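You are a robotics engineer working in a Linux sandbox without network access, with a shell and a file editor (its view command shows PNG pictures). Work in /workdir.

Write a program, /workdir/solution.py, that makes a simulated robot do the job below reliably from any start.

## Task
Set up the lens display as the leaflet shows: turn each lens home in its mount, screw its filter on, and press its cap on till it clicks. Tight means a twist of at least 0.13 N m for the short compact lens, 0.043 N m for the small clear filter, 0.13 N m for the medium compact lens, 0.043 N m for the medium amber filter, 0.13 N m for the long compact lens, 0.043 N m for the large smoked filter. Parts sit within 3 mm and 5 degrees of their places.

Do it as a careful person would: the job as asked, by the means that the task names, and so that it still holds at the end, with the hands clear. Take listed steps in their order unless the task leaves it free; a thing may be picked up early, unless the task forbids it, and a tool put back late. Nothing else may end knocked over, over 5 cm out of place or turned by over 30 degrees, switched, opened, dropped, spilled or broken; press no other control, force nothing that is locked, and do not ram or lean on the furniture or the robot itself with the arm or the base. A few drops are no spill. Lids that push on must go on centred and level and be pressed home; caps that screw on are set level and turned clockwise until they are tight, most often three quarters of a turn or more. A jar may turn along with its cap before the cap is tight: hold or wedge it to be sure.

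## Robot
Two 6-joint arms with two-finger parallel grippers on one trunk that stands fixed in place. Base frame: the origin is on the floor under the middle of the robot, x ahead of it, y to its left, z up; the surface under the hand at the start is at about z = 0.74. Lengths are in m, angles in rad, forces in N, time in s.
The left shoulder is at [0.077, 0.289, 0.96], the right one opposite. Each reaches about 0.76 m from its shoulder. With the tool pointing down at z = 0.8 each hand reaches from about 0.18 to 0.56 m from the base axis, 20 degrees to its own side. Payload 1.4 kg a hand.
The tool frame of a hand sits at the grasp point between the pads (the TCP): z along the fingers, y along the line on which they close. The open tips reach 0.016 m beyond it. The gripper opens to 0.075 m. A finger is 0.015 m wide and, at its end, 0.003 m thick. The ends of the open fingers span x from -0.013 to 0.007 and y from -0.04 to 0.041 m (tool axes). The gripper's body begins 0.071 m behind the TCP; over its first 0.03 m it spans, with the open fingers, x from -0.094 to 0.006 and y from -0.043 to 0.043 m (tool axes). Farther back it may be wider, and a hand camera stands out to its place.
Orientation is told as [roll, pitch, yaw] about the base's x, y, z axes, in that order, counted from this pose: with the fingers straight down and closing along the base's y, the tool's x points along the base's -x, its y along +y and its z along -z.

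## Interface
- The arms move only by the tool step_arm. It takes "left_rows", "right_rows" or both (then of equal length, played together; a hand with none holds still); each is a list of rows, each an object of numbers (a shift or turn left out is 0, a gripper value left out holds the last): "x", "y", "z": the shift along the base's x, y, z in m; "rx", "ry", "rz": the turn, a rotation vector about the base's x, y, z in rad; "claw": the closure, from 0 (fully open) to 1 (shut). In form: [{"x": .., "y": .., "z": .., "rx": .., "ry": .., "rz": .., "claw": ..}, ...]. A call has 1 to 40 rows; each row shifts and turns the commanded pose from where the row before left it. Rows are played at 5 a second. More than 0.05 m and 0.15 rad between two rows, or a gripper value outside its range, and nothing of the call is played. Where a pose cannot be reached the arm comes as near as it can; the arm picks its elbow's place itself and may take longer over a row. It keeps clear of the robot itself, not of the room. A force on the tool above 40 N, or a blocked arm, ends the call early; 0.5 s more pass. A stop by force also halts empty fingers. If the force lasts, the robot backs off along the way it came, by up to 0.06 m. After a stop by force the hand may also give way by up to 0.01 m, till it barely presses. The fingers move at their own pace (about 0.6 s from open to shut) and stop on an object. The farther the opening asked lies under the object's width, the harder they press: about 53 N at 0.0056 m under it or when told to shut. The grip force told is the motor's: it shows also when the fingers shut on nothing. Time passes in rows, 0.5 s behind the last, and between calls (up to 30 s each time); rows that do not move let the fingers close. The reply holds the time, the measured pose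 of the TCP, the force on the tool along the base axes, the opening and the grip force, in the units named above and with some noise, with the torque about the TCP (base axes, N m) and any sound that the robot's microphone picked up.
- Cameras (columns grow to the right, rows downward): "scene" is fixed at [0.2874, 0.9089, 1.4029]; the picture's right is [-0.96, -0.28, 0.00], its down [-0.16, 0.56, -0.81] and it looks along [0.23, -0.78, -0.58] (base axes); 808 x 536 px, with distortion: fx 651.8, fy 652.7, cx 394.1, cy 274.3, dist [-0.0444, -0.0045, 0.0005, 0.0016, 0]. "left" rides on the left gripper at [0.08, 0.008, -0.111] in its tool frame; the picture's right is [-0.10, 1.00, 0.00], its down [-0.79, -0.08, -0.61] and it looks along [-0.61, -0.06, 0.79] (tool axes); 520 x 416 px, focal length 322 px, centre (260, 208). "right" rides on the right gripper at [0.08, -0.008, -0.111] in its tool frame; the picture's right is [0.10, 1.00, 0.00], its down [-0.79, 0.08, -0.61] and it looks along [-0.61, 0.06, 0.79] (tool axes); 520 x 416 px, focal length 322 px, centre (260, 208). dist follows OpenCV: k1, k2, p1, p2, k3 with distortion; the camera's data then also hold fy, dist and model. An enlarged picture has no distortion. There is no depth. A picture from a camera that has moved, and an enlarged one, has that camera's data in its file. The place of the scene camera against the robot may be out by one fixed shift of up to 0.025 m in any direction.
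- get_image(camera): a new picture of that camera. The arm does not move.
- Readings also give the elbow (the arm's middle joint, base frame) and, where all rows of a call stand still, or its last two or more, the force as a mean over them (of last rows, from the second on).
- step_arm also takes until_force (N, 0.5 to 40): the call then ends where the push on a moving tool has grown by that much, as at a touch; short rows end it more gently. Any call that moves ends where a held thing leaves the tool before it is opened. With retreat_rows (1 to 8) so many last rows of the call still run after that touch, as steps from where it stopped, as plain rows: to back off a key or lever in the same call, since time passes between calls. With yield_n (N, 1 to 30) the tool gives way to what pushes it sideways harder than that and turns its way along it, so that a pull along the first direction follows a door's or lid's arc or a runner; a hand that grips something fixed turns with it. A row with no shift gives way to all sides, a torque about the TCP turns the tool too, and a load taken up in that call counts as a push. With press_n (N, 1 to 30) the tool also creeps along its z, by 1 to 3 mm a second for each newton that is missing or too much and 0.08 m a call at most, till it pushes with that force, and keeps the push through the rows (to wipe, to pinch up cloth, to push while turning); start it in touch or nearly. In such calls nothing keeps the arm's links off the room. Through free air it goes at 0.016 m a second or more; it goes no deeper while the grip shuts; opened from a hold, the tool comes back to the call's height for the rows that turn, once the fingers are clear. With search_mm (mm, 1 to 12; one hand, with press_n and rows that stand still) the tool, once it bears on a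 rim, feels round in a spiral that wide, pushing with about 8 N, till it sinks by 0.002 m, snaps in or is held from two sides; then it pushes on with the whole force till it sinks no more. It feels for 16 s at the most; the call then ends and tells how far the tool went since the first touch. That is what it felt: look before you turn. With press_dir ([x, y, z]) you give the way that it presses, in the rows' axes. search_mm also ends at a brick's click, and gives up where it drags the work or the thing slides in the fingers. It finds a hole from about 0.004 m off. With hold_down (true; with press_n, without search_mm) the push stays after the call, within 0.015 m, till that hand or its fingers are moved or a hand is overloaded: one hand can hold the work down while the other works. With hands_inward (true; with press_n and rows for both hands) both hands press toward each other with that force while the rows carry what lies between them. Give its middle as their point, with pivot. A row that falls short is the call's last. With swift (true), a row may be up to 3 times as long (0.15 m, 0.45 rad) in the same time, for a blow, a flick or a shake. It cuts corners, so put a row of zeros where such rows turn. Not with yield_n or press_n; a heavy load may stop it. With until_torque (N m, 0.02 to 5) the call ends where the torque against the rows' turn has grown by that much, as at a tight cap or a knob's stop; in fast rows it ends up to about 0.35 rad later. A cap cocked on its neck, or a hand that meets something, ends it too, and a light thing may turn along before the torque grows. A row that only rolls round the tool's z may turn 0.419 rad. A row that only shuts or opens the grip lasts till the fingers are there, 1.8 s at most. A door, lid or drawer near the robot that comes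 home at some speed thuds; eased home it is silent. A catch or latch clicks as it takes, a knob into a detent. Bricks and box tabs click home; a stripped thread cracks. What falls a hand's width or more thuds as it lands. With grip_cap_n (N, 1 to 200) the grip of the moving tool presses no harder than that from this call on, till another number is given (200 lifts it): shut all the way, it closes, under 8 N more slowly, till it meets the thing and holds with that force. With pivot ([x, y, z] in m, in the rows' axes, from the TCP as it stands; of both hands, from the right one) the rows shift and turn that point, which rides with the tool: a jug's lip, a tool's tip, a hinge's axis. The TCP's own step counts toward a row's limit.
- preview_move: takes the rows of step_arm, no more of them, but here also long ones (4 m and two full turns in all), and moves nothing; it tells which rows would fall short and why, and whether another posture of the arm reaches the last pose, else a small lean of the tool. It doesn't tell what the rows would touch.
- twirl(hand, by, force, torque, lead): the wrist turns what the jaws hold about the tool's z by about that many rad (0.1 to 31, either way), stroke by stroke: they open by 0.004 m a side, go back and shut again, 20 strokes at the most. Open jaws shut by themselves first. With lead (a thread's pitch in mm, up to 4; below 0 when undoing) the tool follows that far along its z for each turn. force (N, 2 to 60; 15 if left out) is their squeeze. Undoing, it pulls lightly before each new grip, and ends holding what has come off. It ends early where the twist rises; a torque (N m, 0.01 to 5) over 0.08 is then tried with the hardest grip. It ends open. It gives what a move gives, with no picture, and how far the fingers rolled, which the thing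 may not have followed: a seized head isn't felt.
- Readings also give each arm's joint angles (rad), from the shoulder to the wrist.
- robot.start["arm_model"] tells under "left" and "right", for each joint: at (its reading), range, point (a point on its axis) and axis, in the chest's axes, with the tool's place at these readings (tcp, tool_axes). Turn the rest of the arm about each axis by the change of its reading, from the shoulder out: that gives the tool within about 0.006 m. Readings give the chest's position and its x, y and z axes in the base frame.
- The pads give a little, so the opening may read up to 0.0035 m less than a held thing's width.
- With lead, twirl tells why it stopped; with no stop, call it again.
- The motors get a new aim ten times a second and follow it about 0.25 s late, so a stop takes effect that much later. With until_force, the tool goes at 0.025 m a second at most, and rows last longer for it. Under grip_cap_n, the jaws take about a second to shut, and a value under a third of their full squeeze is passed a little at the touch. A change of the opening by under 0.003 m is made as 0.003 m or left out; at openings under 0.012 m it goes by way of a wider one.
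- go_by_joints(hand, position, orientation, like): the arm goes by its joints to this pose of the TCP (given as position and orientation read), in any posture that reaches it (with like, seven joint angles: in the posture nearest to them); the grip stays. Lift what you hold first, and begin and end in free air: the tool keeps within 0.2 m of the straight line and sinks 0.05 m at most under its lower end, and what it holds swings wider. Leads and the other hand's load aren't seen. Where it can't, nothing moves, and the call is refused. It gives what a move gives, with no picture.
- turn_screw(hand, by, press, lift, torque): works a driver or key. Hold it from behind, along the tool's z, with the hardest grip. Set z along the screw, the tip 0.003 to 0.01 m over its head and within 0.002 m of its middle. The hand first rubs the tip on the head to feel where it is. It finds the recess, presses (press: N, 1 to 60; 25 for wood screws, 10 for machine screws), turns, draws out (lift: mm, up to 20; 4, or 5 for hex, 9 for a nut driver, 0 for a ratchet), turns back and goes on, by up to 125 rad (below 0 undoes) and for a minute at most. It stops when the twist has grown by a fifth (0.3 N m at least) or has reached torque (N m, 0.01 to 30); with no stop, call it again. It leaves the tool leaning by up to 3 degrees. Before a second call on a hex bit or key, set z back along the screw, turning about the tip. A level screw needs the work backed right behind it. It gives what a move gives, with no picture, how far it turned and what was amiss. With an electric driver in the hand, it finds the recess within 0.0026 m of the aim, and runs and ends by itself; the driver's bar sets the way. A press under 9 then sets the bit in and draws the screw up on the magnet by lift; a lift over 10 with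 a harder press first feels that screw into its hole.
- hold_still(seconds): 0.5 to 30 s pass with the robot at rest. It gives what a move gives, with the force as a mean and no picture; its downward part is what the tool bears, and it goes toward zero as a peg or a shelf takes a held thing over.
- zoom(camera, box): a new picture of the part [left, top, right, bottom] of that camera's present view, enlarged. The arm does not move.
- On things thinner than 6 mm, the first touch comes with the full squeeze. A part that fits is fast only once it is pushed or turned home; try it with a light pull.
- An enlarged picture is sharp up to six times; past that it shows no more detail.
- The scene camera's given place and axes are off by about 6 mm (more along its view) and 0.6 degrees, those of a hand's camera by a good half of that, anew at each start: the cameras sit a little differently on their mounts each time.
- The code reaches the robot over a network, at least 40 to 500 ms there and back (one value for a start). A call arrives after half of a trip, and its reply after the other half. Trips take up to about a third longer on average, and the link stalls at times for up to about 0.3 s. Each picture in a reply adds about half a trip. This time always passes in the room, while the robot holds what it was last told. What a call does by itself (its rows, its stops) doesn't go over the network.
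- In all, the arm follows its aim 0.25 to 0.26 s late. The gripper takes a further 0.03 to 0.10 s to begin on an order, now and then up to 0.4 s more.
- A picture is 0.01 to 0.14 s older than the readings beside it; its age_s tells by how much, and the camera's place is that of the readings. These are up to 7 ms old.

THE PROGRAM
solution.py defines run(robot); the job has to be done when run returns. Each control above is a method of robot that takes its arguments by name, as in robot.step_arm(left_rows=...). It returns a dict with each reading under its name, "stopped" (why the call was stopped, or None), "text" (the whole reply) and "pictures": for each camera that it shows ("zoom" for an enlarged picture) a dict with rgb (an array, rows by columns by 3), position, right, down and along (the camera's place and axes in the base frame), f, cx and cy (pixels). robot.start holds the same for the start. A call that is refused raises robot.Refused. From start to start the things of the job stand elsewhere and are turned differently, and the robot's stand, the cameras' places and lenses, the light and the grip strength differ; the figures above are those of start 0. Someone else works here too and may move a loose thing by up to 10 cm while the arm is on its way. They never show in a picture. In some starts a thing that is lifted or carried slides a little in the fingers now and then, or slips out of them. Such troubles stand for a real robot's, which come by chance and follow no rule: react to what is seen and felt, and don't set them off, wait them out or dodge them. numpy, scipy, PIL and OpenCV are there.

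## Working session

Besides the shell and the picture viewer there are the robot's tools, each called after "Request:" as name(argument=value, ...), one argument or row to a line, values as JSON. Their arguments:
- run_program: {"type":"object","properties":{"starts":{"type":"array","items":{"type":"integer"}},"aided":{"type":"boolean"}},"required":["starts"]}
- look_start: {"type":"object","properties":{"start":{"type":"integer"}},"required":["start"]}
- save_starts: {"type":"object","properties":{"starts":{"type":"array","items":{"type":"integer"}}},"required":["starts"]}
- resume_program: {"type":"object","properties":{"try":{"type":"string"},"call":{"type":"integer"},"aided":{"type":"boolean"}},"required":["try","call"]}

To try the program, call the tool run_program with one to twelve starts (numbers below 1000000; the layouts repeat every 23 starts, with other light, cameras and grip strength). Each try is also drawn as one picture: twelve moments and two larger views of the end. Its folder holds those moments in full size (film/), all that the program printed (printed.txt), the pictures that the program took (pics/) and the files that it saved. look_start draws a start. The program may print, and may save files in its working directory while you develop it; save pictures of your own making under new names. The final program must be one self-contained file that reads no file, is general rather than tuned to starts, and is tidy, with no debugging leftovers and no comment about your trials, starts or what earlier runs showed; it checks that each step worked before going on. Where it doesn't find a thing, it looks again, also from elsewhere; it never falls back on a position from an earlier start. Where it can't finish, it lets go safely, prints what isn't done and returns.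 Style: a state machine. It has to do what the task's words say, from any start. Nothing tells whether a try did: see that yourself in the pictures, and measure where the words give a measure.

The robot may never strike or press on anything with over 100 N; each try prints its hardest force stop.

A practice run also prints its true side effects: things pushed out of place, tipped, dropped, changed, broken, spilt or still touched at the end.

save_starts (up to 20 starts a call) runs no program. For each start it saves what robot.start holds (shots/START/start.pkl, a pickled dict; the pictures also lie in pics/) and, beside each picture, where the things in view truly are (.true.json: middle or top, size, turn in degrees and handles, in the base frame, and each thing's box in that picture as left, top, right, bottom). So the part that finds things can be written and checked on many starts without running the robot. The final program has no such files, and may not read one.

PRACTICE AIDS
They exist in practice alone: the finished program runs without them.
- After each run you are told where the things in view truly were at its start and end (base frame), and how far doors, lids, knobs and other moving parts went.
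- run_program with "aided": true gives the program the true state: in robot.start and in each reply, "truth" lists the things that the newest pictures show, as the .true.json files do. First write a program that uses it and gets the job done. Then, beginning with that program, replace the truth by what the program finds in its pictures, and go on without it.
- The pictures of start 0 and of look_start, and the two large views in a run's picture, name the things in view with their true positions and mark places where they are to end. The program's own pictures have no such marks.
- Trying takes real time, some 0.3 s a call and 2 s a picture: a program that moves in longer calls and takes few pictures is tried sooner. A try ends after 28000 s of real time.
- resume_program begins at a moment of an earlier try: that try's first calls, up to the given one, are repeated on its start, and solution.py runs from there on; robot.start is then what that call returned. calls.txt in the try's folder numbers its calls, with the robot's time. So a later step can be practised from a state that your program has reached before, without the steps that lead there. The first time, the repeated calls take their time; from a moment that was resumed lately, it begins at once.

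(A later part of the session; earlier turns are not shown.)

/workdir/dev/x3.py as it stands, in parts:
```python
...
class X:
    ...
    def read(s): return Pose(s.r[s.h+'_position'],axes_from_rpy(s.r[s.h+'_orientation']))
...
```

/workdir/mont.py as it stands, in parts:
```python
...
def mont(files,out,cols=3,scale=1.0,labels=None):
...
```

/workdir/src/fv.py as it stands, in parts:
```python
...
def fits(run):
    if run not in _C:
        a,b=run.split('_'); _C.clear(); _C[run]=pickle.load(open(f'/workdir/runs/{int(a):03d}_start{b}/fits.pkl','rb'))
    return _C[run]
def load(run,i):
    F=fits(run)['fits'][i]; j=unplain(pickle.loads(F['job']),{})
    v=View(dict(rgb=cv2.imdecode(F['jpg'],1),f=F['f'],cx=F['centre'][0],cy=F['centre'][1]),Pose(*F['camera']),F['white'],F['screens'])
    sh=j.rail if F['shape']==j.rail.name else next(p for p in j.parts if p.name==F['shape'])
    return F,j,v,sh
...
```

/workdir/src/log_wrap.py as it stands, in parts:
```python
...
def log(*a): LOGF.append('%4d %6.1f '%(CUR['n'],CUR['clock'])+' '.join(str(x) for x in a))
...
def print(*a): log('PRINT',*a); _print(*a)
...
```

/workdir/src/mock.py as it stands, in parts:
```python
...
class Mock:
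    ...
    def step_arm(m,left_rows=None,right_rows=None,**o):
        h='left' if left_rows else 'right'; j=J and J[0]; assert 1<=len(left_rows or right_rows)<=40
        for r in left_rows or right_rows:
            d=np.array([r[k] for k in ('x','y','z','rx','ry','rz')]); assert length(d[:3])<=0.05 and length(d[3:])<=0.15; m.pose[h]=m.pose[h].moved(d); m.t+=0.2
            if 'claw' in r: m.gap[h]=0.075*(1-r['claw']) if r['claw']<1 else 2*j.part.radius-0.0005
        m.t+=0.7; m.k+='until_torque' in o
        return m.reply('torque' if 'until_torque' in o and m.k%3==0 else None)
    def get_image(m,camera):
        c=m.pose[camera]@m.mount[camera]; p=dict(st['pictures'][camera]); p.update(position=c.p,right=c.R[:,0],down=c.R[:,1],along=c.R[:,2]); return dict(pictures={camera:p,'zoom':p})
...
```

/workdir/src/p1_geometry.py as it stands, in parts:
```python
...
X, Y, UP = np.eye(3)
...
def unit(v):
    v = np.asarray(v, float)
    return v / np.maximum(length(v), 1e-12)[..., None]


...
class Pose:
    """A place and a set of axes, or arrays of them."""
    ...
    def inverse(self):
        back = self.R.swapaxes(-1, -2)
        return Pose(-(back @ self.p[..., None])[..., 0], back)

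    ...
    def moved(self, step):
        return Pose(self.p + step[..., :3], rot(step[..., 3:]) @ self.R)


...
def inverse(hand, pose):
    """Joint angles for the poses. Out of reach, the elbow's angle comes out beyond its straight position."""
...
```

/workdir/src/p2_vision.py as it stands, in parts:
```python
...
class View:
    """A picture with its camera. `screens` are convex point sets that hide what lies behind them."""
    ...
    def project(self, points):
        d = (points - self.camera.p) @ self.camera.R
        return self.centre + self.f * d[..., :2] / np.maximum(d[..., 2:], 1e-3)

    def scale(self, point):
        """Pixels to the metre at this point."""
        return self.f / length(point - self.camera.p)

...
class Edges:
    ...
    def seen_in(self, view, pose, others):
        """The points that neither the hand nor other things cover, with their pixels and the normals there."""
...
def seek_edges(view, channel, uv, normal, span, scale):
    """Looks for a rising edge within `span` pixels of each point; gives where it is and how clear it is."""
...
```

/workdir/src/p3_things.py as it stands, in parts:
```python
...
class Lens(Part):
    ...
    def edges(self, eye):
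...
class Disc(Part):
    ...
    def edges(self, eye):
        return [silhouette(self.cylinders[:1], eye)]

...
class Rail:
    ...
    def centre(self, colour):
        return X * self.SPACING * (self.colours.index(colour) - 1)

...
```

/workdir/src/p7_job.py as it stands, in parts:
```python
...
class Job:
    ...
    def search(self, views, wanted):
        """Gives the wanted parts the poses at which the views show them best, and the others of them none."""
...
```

View /workdir/v/a.png

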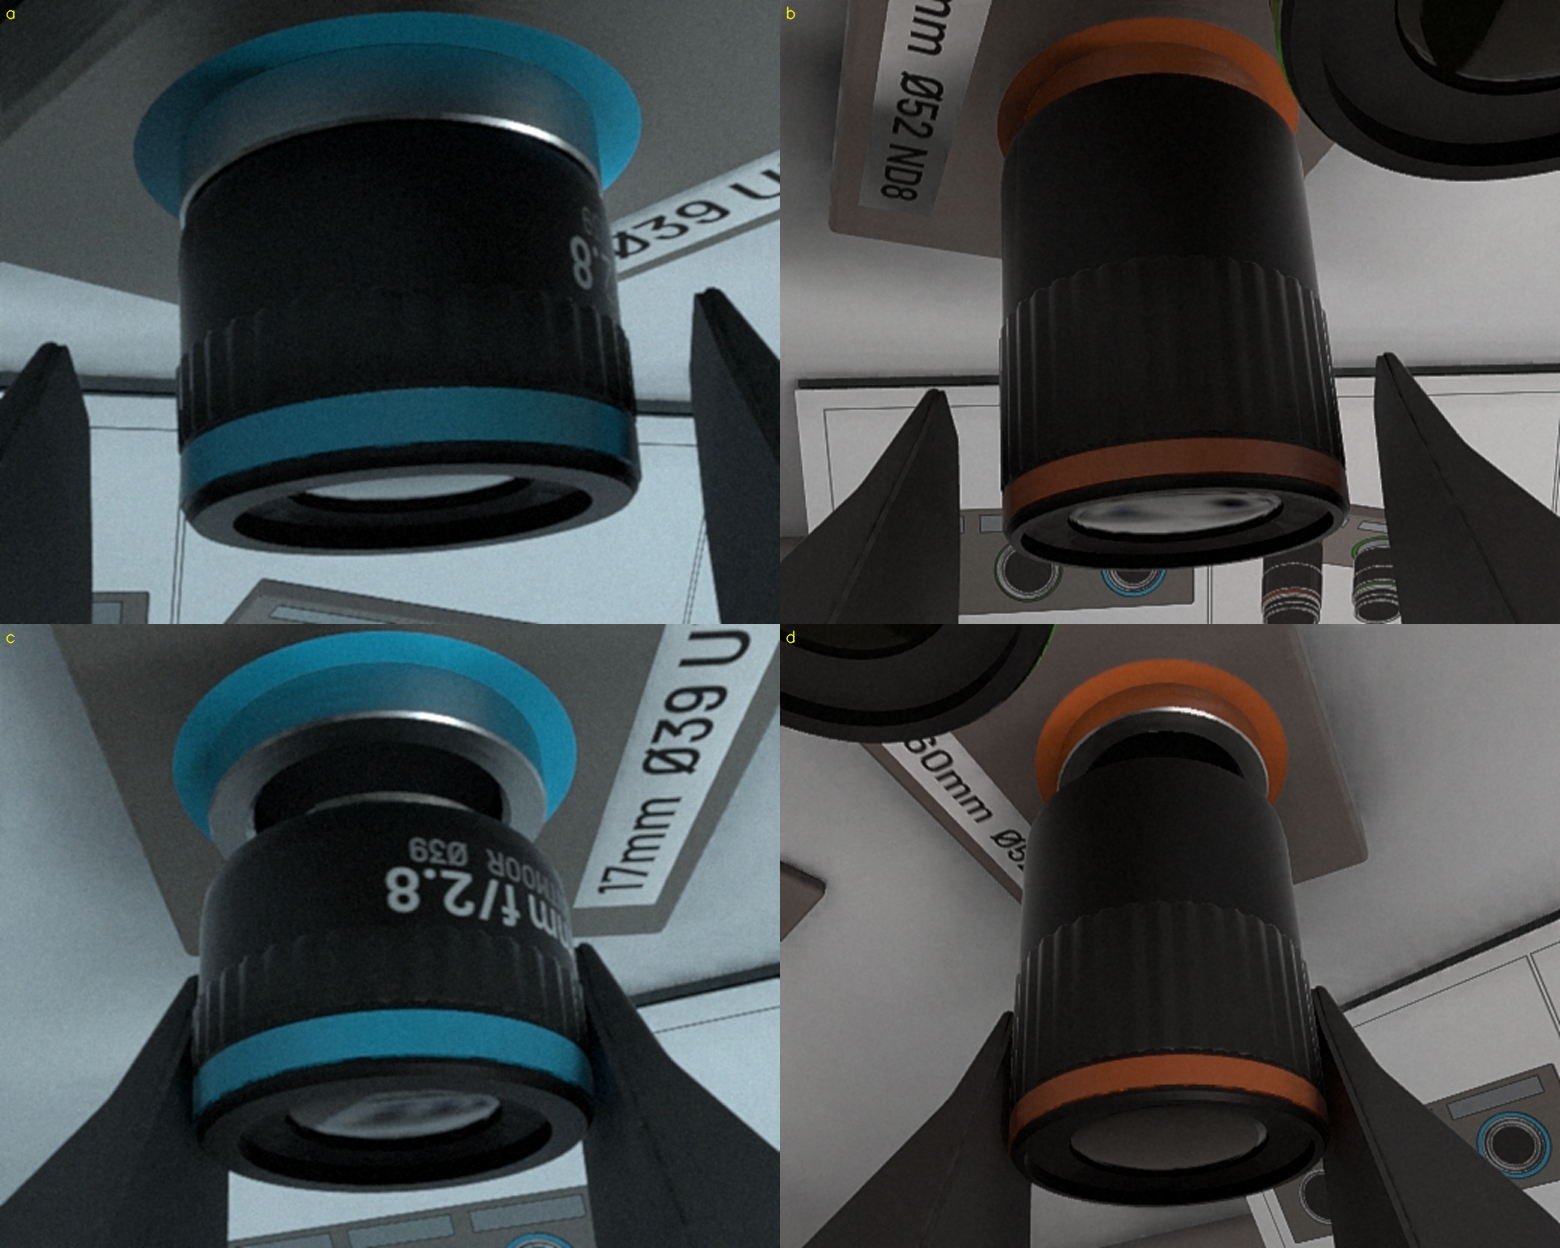

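```bash
cd /workdir/src; cat > t_dim.py <<'E'
from fv import *
# joint fit of ring/collar/bore dimensions over many rail views (pose free per view, tilt free for multi-mount views)
import glob
obs=[]
def collect(v,rail,pose,oth):
    eye=pose.inverse()@v.camera.p; sc=v.scale(pose.p); out=[]
    for k,e in enumerate(rail.edges(eye)):
        pts,uv,nrm=e.seen_in(v,pose,oth)
        if len(pts)<5: continue
        uv2,w=seek_edges(v,e.channel,uv,nrm,0.002*sc,sc)
        c=rail.centre(rail.colours[k//3]); ok=w>0.5
        out.append((k%3,c,unit((pts-c)*[1,1,0])[ok],uv2[ok],nrm[ok]))
    return out
for run in ('24_10','24_16','24_20','24_22'):
    for i,F in enumerate(fits(run)['fits']):
        if F['kind']!='match' or 'rail' not in F['shape'] or not F['ok']: continue
        F,j,v,sh=load(run,i); oth=[p for p in j.parts if p.pose is not None]
        v2=View(dict(rgb=np.zeros((416,520,3),np.uint8),f=v.f,cx=v.centre[0],cy=v.centre[1]),v.camera,v.white)
        obs.append((v2,Pose(*F['fit']),collect(v,sh,Pose(*F['fit']),oth)))
print(len(obs))
def res(x,show=False):
    dims=[(0.0291+x[0],0.018),(0.0241+x[1],0.024+x[2]),(0.0182+x[3],0.024+x[4])]; r=[]; per=[[],[],[]]
    for n,(v,pose,o) in enumerate(obs):
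        s=x[5+6*n:11+6*n]; P=pose.moved(s); r.append(s/[.01,.01,.01,.01,.01,.02])
        for k,c,d,uv,nrm in o:
            e=((uv-v.project(P@(c+d*dims[k][0]+UP*dims[k][1])))*nrm).sum(1)/v.scale(P@c)*1000; r.append(e/0.2); per[k].append(e)
    if show: print([(len(np.concatenate(p)),np.median(np.abs(np.concatenate(p))).round(3)) for p in per])
    return np.concatenate(r+[x[:5]/0.003])
from scipy.sparse import lil_matrix
x0=np.zeros(5+6*len(obs)); res(x0,True)
r=least_squares(res,x0,loss='cauchy',x_scale=0.001,max_nfev=12); res(r.x,True); print((r.x[:5]*1000).round(2))
E
time python t_dim.py
```

```text
54
[(2788, np.float64(0.057)), (1497, np.float64(0.27)), (680, np.float64(0.134))]
[(2788, np.float64(0.032)), (1497, np.float64(0.072)), (680, np.float64(0.097))]
[0.14 0.16 1.31 0.65 1.71]
real	0m32.622s
user	0m29.146s
sys	0m0.339s
```

```bash
cd /workdir/src; cat > t_v.py <<'E'
from fv import *
ims=[];lab=[]
for a in sys.argv[1:]:
    run,idx=a.split(':')
    for i in idx.split(','):
        F,j,v,sh=load(run,int(i)); ims.append(cv2.resize(v.rgb[...,::-1].copy(),(650,520),interpolation=cv2.INTER_CUBIC)); lab.append(f"{run}#{i} {F['shape']}")
mont(ims,'../v/a.png',min(3,len(ims)),1.0,lab)
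E
python t_v.py 24_10:32,24,23 24_22:35,26 24_20:20
```

```text
(no output)
```

View /workdir/v/a.png

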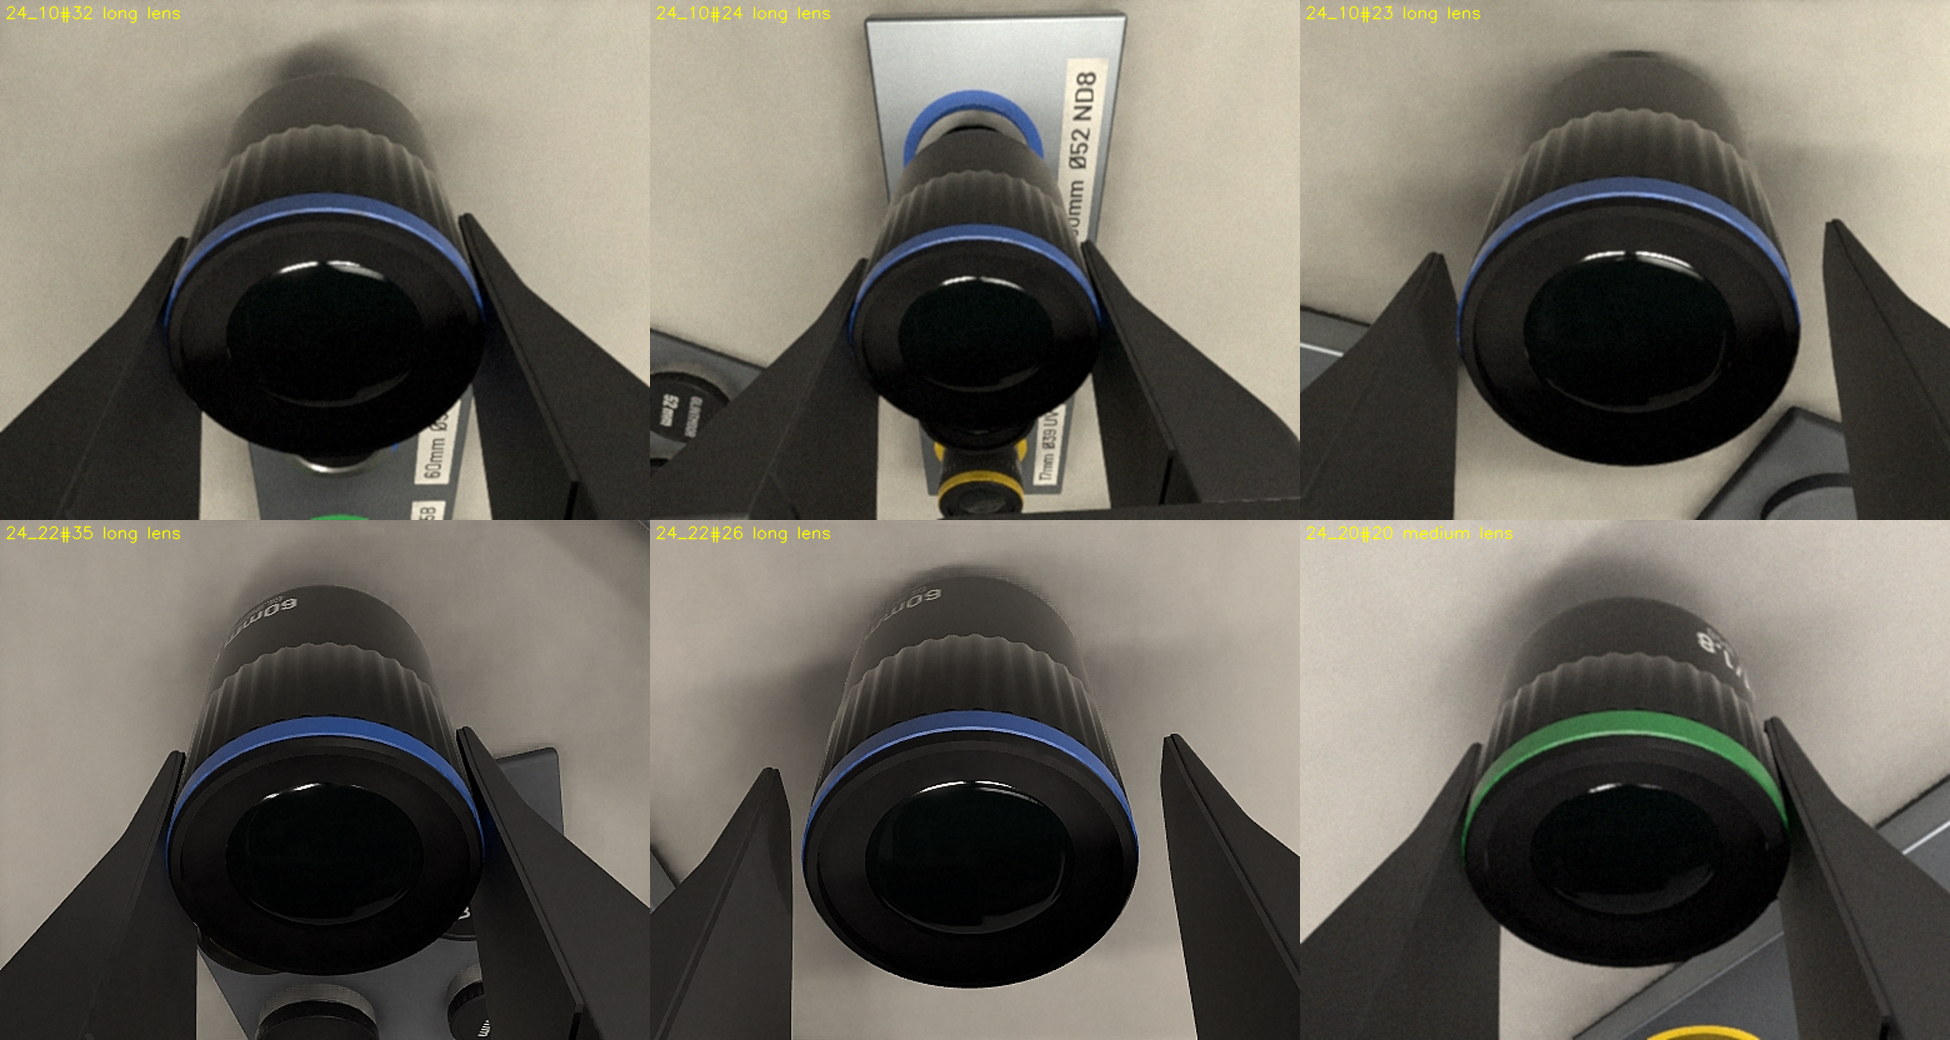

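```bash
cd /workdir; cat > solution.py <<'E'
def run(robot):
    def show(r):
        t=[x for x in r.get('truth') or [] if x['name'] in('medium compact lens','lens display rail')]
        print(r['clock'],r['left_position'],r['left_ft_force'],[(x['centre'],x['tilt'],x['yaw']) for x in t], r['stopped'])
    show(robot.start)
    r=robot.step_arm(left_rows=[{"z":0}]*3,press_n=5,search_mm=6,press_dir=[0,0,-1]); show(r); print(r['text'][:700])
    r=robot.get_image(camera='left'); show(r)
E
```

```text
(no output)
```

Request:
resume_program(
  try="024_start20",
  call=124,
  aided=true,
)

```text
start 20: the program crashed; ended at 212 s after 2 calls; force stops 0; side effects: show lens medium is still touched; picture: runs/030_start20/film.png
truly, at the start (base frame, m): lens display rail middle [0.476, 0.074, 0.752], turned 95.0 degrees; short compact lens middle [0.71, 0.402, 0.76], turned 156.0 degrees; small clear filter middle [0.508, -0.365, 0.759], turned -84.0 degrees; small pinch cap middle [0.524, -0.255, 0.759], turned -79.0 degrees; medium compact lens middle [0.343, 0.279, 0.767], turned -165.0 degrees; medium amber filter middle [0.414, -0.236, 0.759], turned -64.0 degrees; medium pinch cap middle [0.571, -0.319, 0.759], turned -65.0 degrees; long compact lens middle [0.393, 0.488, 0.769], turned 87.0 degrees; large smoked filter middle [0.461, -0.301, 0.759], turned -44.0 degrees; large pinch cap middle [0.477, -0.19, 0.759], turned -51.0 degrees; lens holder middle [0.535, 0.37, 0.747], turned -122.0 degrees; filter board middle [0.492, -0.278, 0.747], turned -54.0 degrees
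truly, at the end (base frame, m): lens display rail middle [0.476, 0.074, 0.752], turned 94.0 degrees; short compact lens middle [0.474, -0.019, 0.778], turned 56.0 degrees; small clear filter middle [0.508, -0.365, 0.759], turned -84.0 degrees; small pinch cap middle [0.524, -0.255, 0.759], turned -79.0 degrees; medium compact lens middle [0.466, 0.074, 0.787], turned 165.0 degrees; medium amber filter middle [0.414, -0.236, 0.759], turned -64.0 degrees; medium pinch cap middle [0.571, -0.319, 0.759], turned -65.0 degrees; long compact lens middle [0.393, 0.488, 0.769], turned 87.0 degrees; large smoked filter middle [0.461, -0.301, 0.759], turned -44.0 degrees; large pinch cap middle [0.477, -0.19, 0.759], turned -51.0 degrees; lens holder middle [0.535, 0.37, 0.747], turned -122.0 degrees; leaflet middle [0.812, 0.127, 0.873], turned -94.0 degrees; filter board middle [0.492, -0.278, 0.747], turned -54.0 degrees
194.7 [0.4674, 0.0708, 0.8015] [-1.3, 1.0, 3.7] [([0.476, 0.074, 0.752], 0, 94.0), ([0.469, 0.071, 0.791], 2, 165.0)] None
211.4 [0.4654, 0.076, 0.7977] [0.5, -1.1, 4.5] [([0.476, 0.074, 0.752], 0, 94.0), ([0.466, 0.074, 0.787], 5, 165.0)] None
clock: 211.4
left_position: [0.4654, 0.076, 0.7977]
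left_orientation: [-0.004, -0.142, -0.534]
left_ft_force: [0.5, -1.1, 4.5]
left_mean force: [0.19, 0.04, 4.29]
left_wrist_torque: [0.01, 0.1, 0.03]
left_finger_gap: 0.0532
left_grasp_force: 27.8
left_joint angles: [0.506, 0.934, 0.0, 1.18, 0.887, 1.564, -0.028]
left_elbow: [0.2632, 0.188, 1.1171]
right_position: [0.2179, -0.4917, 0.9792]
right_orientation: [0.002, -0.063, -0.843]
right_ft_force: [-0.5, -0.3, -0.8]
right_mean force: [0.38, -0.4, 0.13]
right_wrist_torque: [0.01, -0.01, -0.01]
right_finger_gap: 0.0749
right_grasp_force: 0.1
right_joint angles: [-0.878, 0.019, 0.0, 1.801, 1.26, 1.566, -0.035]
right_elbow: [0.0759, -0.3191, 1.22
Traceback (most recent call last):
  File "solution.py", line 7, in run
    r=robot.get_image(camera='left'); show(r)
                                      ~~~~^^^
  File "solution.py", line 4, in show
    print(r['clock'],r['left_position'],r['left_ft_force'],[(x['centre'],x['tilt'],x['yaw']) for x in t], r['stopped'])
          ~^^^^^^^^^
KeyError: 'clock'
```

```bash
cd /workdir/runs; cat > ../src/lg.py <<'E'
"""lg.py RUN_START 'from regex' [nlines] : compact log view"""
import sys,re
a,b=sys.argv[1].split('_'); L=open(f'/workdir/runs/{int(a):03d}_start{b}/log.txt').read().split('\n')
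i=next(k for k,l in enumerate(L) if re.search(sys.argv[2],l)); n=int(sys.argv[3]) if len(sys.argv)>3 else 40
for l in [l for l in L[i:] if '== plan' not in l][:n]:
    l=re.sub(r'^ *(\d+) +[\d.]+ +',r'\1 ',l); l=l.replace('; the commanded pose is now the measured one','').replace('the torque grew by the amount asked','torque').replace('.0 ',' ').replace('.0]',']')
    print(l[:170])
E
python ../src/lg.py 24_16 '== pick small cap' 135
```

```text
605 == pick small cap left [540.1 -194.7 754.5] true [534 -189 759] tilt 0 yaw -106.0
608 match#62 small cap  OK 0.97 76 d [-6.2 3.4 4.3] tilt 1.0
611 settle [9.4 -4.3 0.6] -> [1.8 0.3 2.2] rot 0.3 calls 2
613 match#63 small cap  OK 0.90 70 d [-0.3 -2.3 -0] tilt 1.6
621 settle [2.3 -0 -0.3] -> [1.7 -2 -0.9] rot 0.2 calls 8
621 PRINT small cap: the fingers do not get to their place
621 == recover small cap right [533.8 -193.5 758.8] true [534 -189 759] tilt 0 yaw -106.0
624 == find small cap right [533.8 -193.5 758.8] true [534 -189 759] tilt 0 yaw -106.0
626 search#64 small cap [536.2 -191.8 758.3][-0.01  0.    1.  ] true [534 -189 759] tilt 0 yaw -106.0
626 move right lean 15 cost 0.2 seat spots 61
626 == pick small cap right [536.2 -191.8 758.3] true [534 -189 759] tilt 0 yaw -106.0
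628 match#65 small cap  OK 0.95 74 d [-1.7 -2.2 0.6] tilt 0.9
631 settle [7.8 -1.2 4.3] -> [2.2 0.3 2.3] rot 0.3 calls 2
633 match#66 small cap  OK 0.90 70 d [-0.5 0.6 -0.1] tilt 1.6
641 settle [5.5 -2.1 1.5] -> [-0.2 -2.8 -2.5] rot 0.4 calls 8
641 PRINT small cap: the fingers do not get to their place
641 == recover small cap right [534.1 -193.3 758.8] true [534 -189 759] tilt 0 yaw -106.0
644 == find small cap right [534.1 -193.3 758.8] true [534 -189 759] tilt 0 yaw -106.0
646 search#67 small cap [536.4 -191.8 758][-0. -0.  1.] true [534 -189 759] tilt 0 yaw -106.0
646 move right lean 15 cost 0.2 seat spots 61
646 == pick small cap right [536.4 -191.8 758] true [534 -189 759] tilt 0 yaw -106.0
648 match#68 small cap  OK 0.99 77 d [-2 -1.9 0.4] tilt 1.1
650 settle [4.8 -2.5 -3.1] -> [2.4 -0.5 -4.2] rot 0.3 calls 1
652 match#69 small cap  OK 0.91 71 d [-0.6 0.8 0.5] tilt 1.8
660 settle [3 -3.1 -0.9] -> [0.1 -0.8 -0.2] rot 0.4 calls 8
661 grip [40.5] 29.8 moved [-1.3 -0.5 0.2]
662 == insert small cap right [533.9 -192.8 758.9] true [537 -190 798] tilt 1 yaw -106.0
664 match#70 small cap held OK 1.00 40 d [0.3 0.4 0.7] tilt 0.9
664 match#71 short lens  OK 0.70 71 d [1.6 -2.7 -2.4] tilt 0.2
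671 settle [7.2 -2.6 -1.1] -> [0.7 -1.2 2.4] rot 0.3 calls 6
672 match#72 small cap held OK 1.00 31 d [-0.3 -0.6 0.1] tilt 1.4
672 match#73 short lens  OK 0.77 63 d [-0.4 0.4 0.4] tilt 0.2
681 settle [2 -3.2 -2.7] -> [0.3 -1 -1.4] rot 0.1 calls 8
684 ! None ['heard: snap']
684 lower [1.5 -3.2 0.3] rot 0.3 calls 3
694 settle [1.9 -3.6 -11.1] -> [0.9 -5.6 -9.4] rot 0.9 calls 8
695 match#74 small cap held OK 1.00 27 d [0.1 0.6 -0.2] tilt 2.0
695 match#75 short lens  OK 0.91 64 d [1.1 -2.9 -0.7] tilt 0.2
704 settle [1.9 -0.8 -3.6] -> [0.5 -0.2 -2.6] rot 0.2 calls 8
707 lower [1.4 -0.8 0.1] rot 0.5 calls 3
707 == press_on small cap right [384.7 71.8 808.6] true [385 73 808] tilt 0 yaw -76.0
708 grip [40.2] 51.9 moved [-0.1 -0.1 0.1]
709 press [-0. -0. -8.] moved [0.3 -0.5 -0.7] rot 0.5 F [-0.7, 0.8, 10.9] gap [40.2]
710 press [ -0.  -0. -13.] moved [0.2 -0.6 -1.4] rot 0.6 F [-2.9, 1.3, 14.3] gap [40.2]
711 press [ -0.  -0. -18.] moved [-0.4 -0.9 -2.7] rot 0.5 F [-2.3, 0.1, 17.5] gap [40.2]
712 press [ -0.  -0. -23.] moved [-0.6 -0.9 -3.3] rot 0.6 F [-2.7, -0.2, 23.6] gap [40.2]
713 press [ -0.  -0. -28.] moved [-2.1 -2.4 -6.7] rot 1.1 F [-4.1, -1.0, 27] gap [40.2]
714 ! stopped in row 2 (right hand): the arm was blocked []
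714 press [ -0.  -0. -33.] moved [-0.8 0.6 0.5] rot 0.6 F [0.4, 1.0, 2.3] gap [40.2]
718 PRINT small cap: it does not click
718 == recover small cap right [384.7 71.8 808.6] true [385 73 808] tilt 0 yaw -76.0
721 == find small cap right [384.7 71.8 808.6] true [385 73 808] tilt 0 yaw -76.0
724 search#76 small cap [384.7 71.8 808.6][0. 0. 1.] true [385 73 808] tilt 0 yaw -76.0
724 move left lean 5 cost 0.1 seat spots 61
724 == pick small cap left [384.7 71.8 808.6] true [385 73 808] tilt 0 yaw -76.0
726 match#77 small cap  OK 0.94 29 d [1.3 2.2 0.6] tilt 0.2
727 settle [2 0.3 1.2] -> [2 0.3 1.2] rot 0.9 calls 0
729 match#78 small cap  OK 0.97 34 d [0.8 -1.2 -0.6] tilt 0.5
731 settle [-0.7 1.8 2.5] -> [-0.4 -0.5 -0.3] rot 0.3 calls 2
732 grip [40.6] 30.7 moved [0.9 -0.6 -0.1]
733 ! None ['heard: pop']
733 == insert small cap left [386.7 72.8 808.6] true [386 71 858] tilt 1 yaw -76.0
735 match#79 small cap  OK 0.89 31 d [-0.3 0.1 0.1] tilt 0.0
735 match#80 short lens  OK 0.56 62 d [1.1 -0.5 -3.2] tilt 0.1
736 settle [1.6 0.3 0.3] -> [1.6 0.3 0.3] rot 0.5 calls 0
737 match#81 small cap  OK 1.00 28 d [0.2 -0.1 -0.1] tilt 0.2
737 match#82 short lens  FAIL 0.47 51 d [0.3 0.1 0.2] tilt 0.0
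744 settle [1.6 1.6 0.8] -> [-0.1 0.2 -0.7] rot 0.3 calls 6
747 lower [0.4 0.4 3.2] rot 0.3 calls 3
747 == press_on small cap left [385.8 71.4 805.4] true [385 72 809] tilt 0 yaw -75.0
748 grip [40.3] 52 moved [-0 0.2 -0]
749 press [-0. -0. -8.] moved [0.6 1 -0.3] rot 0.2 F [0.7, -0.6, 10.4] gap [40.3]
750 ! None ['heard: snap']
750 press [ -0.  -0. -13.] moved [0.1 0.9 -1.1] rot 0.2 F [1.3, -2.1, 12.9] gap [40.3]
751 press [ -0.  -0. -18.] moved [0 0.7 -2.2] rot 0.4 F [1.0, -0.5, 17.5] gap [40.3]
752 press [ -0.  -0. -23.] moved [-0.1 1 -2.9] rot 0.3 F [0.2, 0.0, 22.7] gap [40.3]
753 press [ -0.  -0. -28.] moved [-1.8 2 -4.8] rot 0.7 F [1.0, 0.4, 27.1] gap [40.3]
754 press [ -0.  -0. -33.] moved [-2.7 3.5 -9] rot 1.2 F [0.5, 0.2, 30.7] gap [40.3]
758 PRINT small cap: it does not click
758 == recover small cap left [385.8 71.4 805.4] true [385 73 808] tilt 0 yaw -75.0
761 == find small cap left [385.8 71.4 805.4] true [385 73 808] tilt 0 yaw -75.0
763 search#83 small cap [385.8 71.4 805.4][0. 0. 1.] true [385 73 808] tilt 0 yaw -75.0
763 move left lean 5 cost 0.1 seat spots 61
763 == pick small cap left [385.8 71.4 805.4] true [385 73 808] tilt 0 yaw -75.0
765 match#84 small cap  OK 0.97 34 d [-0.4 3 5.6] tilt 0.3
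766 settle [1.2 1.5 1.1] -> [1.2 1.5 1.1] rot 0.8 calls 0
768 match#85 small cap  OK 0.95 36 d [1.1 -3.1 -3.3] tilt 0.9
774 settle [-0.9 3.6 6.5] -> [0.5 0.5 -0.4] rot 0.3 calls 6
775 grip [40.6] 30.5 moved [1.4 -0.7 0.5]
776 ! None ['heard: pop']
776 == insert small cap left [386.5 71.4 807.6] true [386 71 857] tilt 0 yaw -75.0
778 match#86 small cap  OK 0.97 30 d [-1 0.5 1.6] tilt 1.0
778 match#87 short lens  OK 0.53 59 d [1.1 0.7 -0.7] tilt 0.1
780 settle [-2.9 3.1 -2.3] -> [1 -0.1 -0.6] rot 0.3 calls 1
781 match#88 small cap  OK 1.00 26 d [0 0 0.1] tilt 0.0
781 match#89 short lens  FAIL 0.50 53 d [-0.8 -0.4 1.1] tilt 0.1
790 settle [3.1 0.3 2.2] -> [1.3 -0 0.9] rot 0.4 calls 8
793 lower [2 0.3 5.2] rot 0.6 calls 3
797 settle [-1.1 3 -3.5] -> [-1.4 1.1 -1.3] rot 0.3 calls 2
798 match#90 small cap  OK 1.00 26 d [0 0 0.1] tilt 0.0
798 match#91 short lens  FAIL 0.49 50 d [-0.3 -0.4 0.7] tilt 0.1
807 settle [0.1 2 1.3] -> [-0.5 0.4 0.6] rot 0.2 calls 8
810 lower [-0.7 0.9 5.1] rot 0.1 calls 3
812 settle [0.9 0.4 -1.7] -> [0.9 0.4 -1.7] rot 0.3 calls 0
813 match#92 small cap  OK 0.96 25 d [-0 0.1 0.1] tilt 0.0
813 match#93 short lens  FAIL 0.47 47 d [-0.3 -0.1 1.2] tilt 0.1
822 settle [2.4 0.3 1.4] -> [0.6 -0.6 0.6] rot 0.4 calls 8
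825 lower [1 -0.7 5.5] rot 0.5 calls 3
826 PRINT small cap: it does not go into its seat
826 == recover small cap left [386.9 72.1 804.7] true [385 73 814] tilt 1 yaw -73.0
829 == find small cap left [386.9 72.1 804.7] true [385 73 809] tilt 0 yaw -73.0
831 search#94 small cap [386.9 72.1 804.7][0. 0. 1.] true [385 73 809] tilt 0 yaw -73.0
831 move left lean 5 cost 0.1 seat spots 61
831 == pick small cap left [386.9 72.1 804.7] true [385 73 809] tilt 0 yaw -73.0
833 match#95 small cap  OK 1.00 36 d [-1.8 2.4 7.1] tilt 0.2
834 settle [-0.6 1.1 -3] -> [-0.6 1.1 -3] rot 0.7 calls 0
836 match#96 small cap  OK 0.97 38 d [1.4 -2.4 -3] tilt 0.7
844 settle [-2.4 2.6 5.5] -> [0.8 0.8 -0.9] rot 0.4 calls 8
845 grip [40.6] 28.4 moved [0 -0.4 0.1]
846 == insert small cap left [386.5 72.1 808.8] true [385 72 858] tilt 1 yaw -73.0
848 match#97 small cap  OK 0.84 27 d [-0.4 0.2 1.2] tilt 0.6
848 match#98 short lens  OK 0.52 58 d [-0.5 -0.3 0.2] tilt 0.2
849 settle [0.6 1.6 -1.3] -> [0.6 1.6 -1.3] rot 0.4 calls 0
850 match#99 small cap  OK 1.00 27 d [-0.1 0.1 0.2] tilt 0.2
850 match#100 short lens  FAIL 0.49 49 d [0.1 0.6 0.4] tilt 0.1
853 settle [0.5 1.2 1.3] -> [-0.2 0.2 0.9] rot 0.2 calls 2
856 lower [-0.2 0.4 5.4] rot 0.3 calls 3
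859 settle [-1.7 3.2 -1.7] -> [0.2 1 -2.2] rot 0.2 calls 1
860 match#101 small cap  OK 1.00 26 d [-0 -0 -0.2] tilt 0.5
860 match#102 short lens  FAIL 0.48 47 d [-0.2 -0.1 0.9] tilt 0.1
869 settle [1.4 -0.4 1.9] -> [-0.5 0.6 0.4] rot 0.2 calls 8
872 lower [-0.4 1.3 5.3] rot 0.2 calls 3
876 settle [-3.3 2.9 -2.6] -> [0.7 0.7 -0] rot 0.5 calls 2
877 match#103 small cap  OK 1.00 25 d [0.1 -0 -0.2] tilt 0.3
877 match#104 short lens  FAIL 0.49 49 d [0 0.7 0.6] tilt 0.1
```

```bash
cd /workdir/src; python fv.py 24_16:71,73,80,82,89,91 && cp ../v/a.png ../v/b.png; python fv.py 24_16:43,50,42,51,56,57; grep -n "match#\(4[0-9]\|5[0-9]\|6[01]\) " ../runs/024_start16/log.txt | cut -c1-120
```

```text
148: 278  420.6     match#40 clear filter held OK 0.82 71 d [0.5 0.7 -0.8] tilt 0.1
149: 278  420.6     match#41 short lens  OK 0.81 60 d [-0.3 -0.3 0.2] tilt 0.2
153: 296  447.6     match#42 short lens  OK 0.64 102 d [1.4 0.9 -1.7] tilt 0.2
154: 298  450.0     match#43 short lens  OK 0.57 65 d [-0.9 -0.7 4.8] tilt 0.4
176: 349  584.3     match#44 amber filter  OK 0.86 120 d [-2.6 -1.8 -1.2] tilt 0.5
178: 353  588.1     match#45 amber filter  OK 0.79 107 d [-0.5 -0.3 0.1] tilt 0.4
182: 360  598.1     match#46 amber filter held OK 0.81 89 d [-0.0 0.1 -0.0] tilt 1.0
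183: 360  598.1     match#47 medium lens  OK 0.83 87 d [-0.8 -1.6 -2.9] tilt 0.2
185: 363  601.3     match#48 amber filter held OK 0.77 69 d [1.1 0.7 -0.8] tilt 0.2
186: 363  601.3     match#49 medium lens  OK 0.88 128 d [-0.4 0.7 0.1] tilt 0.6
190: 381  628.7     match#50 medium lens  OK 0.64 68 d [-0.7 1.1 4.3] tilt 0.2
191: 383  630.9     match#51 medium lens  OK 0.74 82 d [1.5 1.6 0.1] tilt 0.2
219: 454  790.0     match#52 smoked filter  OK 0.78 61 d [-10.3 -2.6 6.4] tilt 1.1
221: 458  794.4     match#53 smoked filter  OK 0.80 52 d [0.9 -0.1 0.0] tilt 1.6
225: 470  809.4     match#54 smoked filter held OK 0.88 58 d [-0.0 -0.1 -0.6] tilt 1.2
226: 470  809.4     match#55 long lens  OK 0.79 108 d [-1.4 -4.6 -4.3] tilt 0.1
228: 474  813.7     match#56 smoked filter held OK 0.98 43 d [0.2 0.4 0.1] tilt 0.7
229: 474  813.7     match#57 long lens  OK 0.94 137 d [-0.6 0.2 1.3] tilt 0.1
233: 493  834.6     match#58 smoked filter held OK 0.98 43 d [-0.2 -0.2 0.3] tilt 1.2
234: 493  834.6     match#59 long lens  OK 0.92 135 d [0.2 -0.2 0.3] tilt 0.1
238: 512  863.8     match#60 long lens  OK 0.68 145 d [-2.4 2.3 3.1] tilt 1.3
239: 514  866.2     match#61 long lens  OK 0.71 158 d [2.7 3.0 -1.6] tilt 0.8
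```

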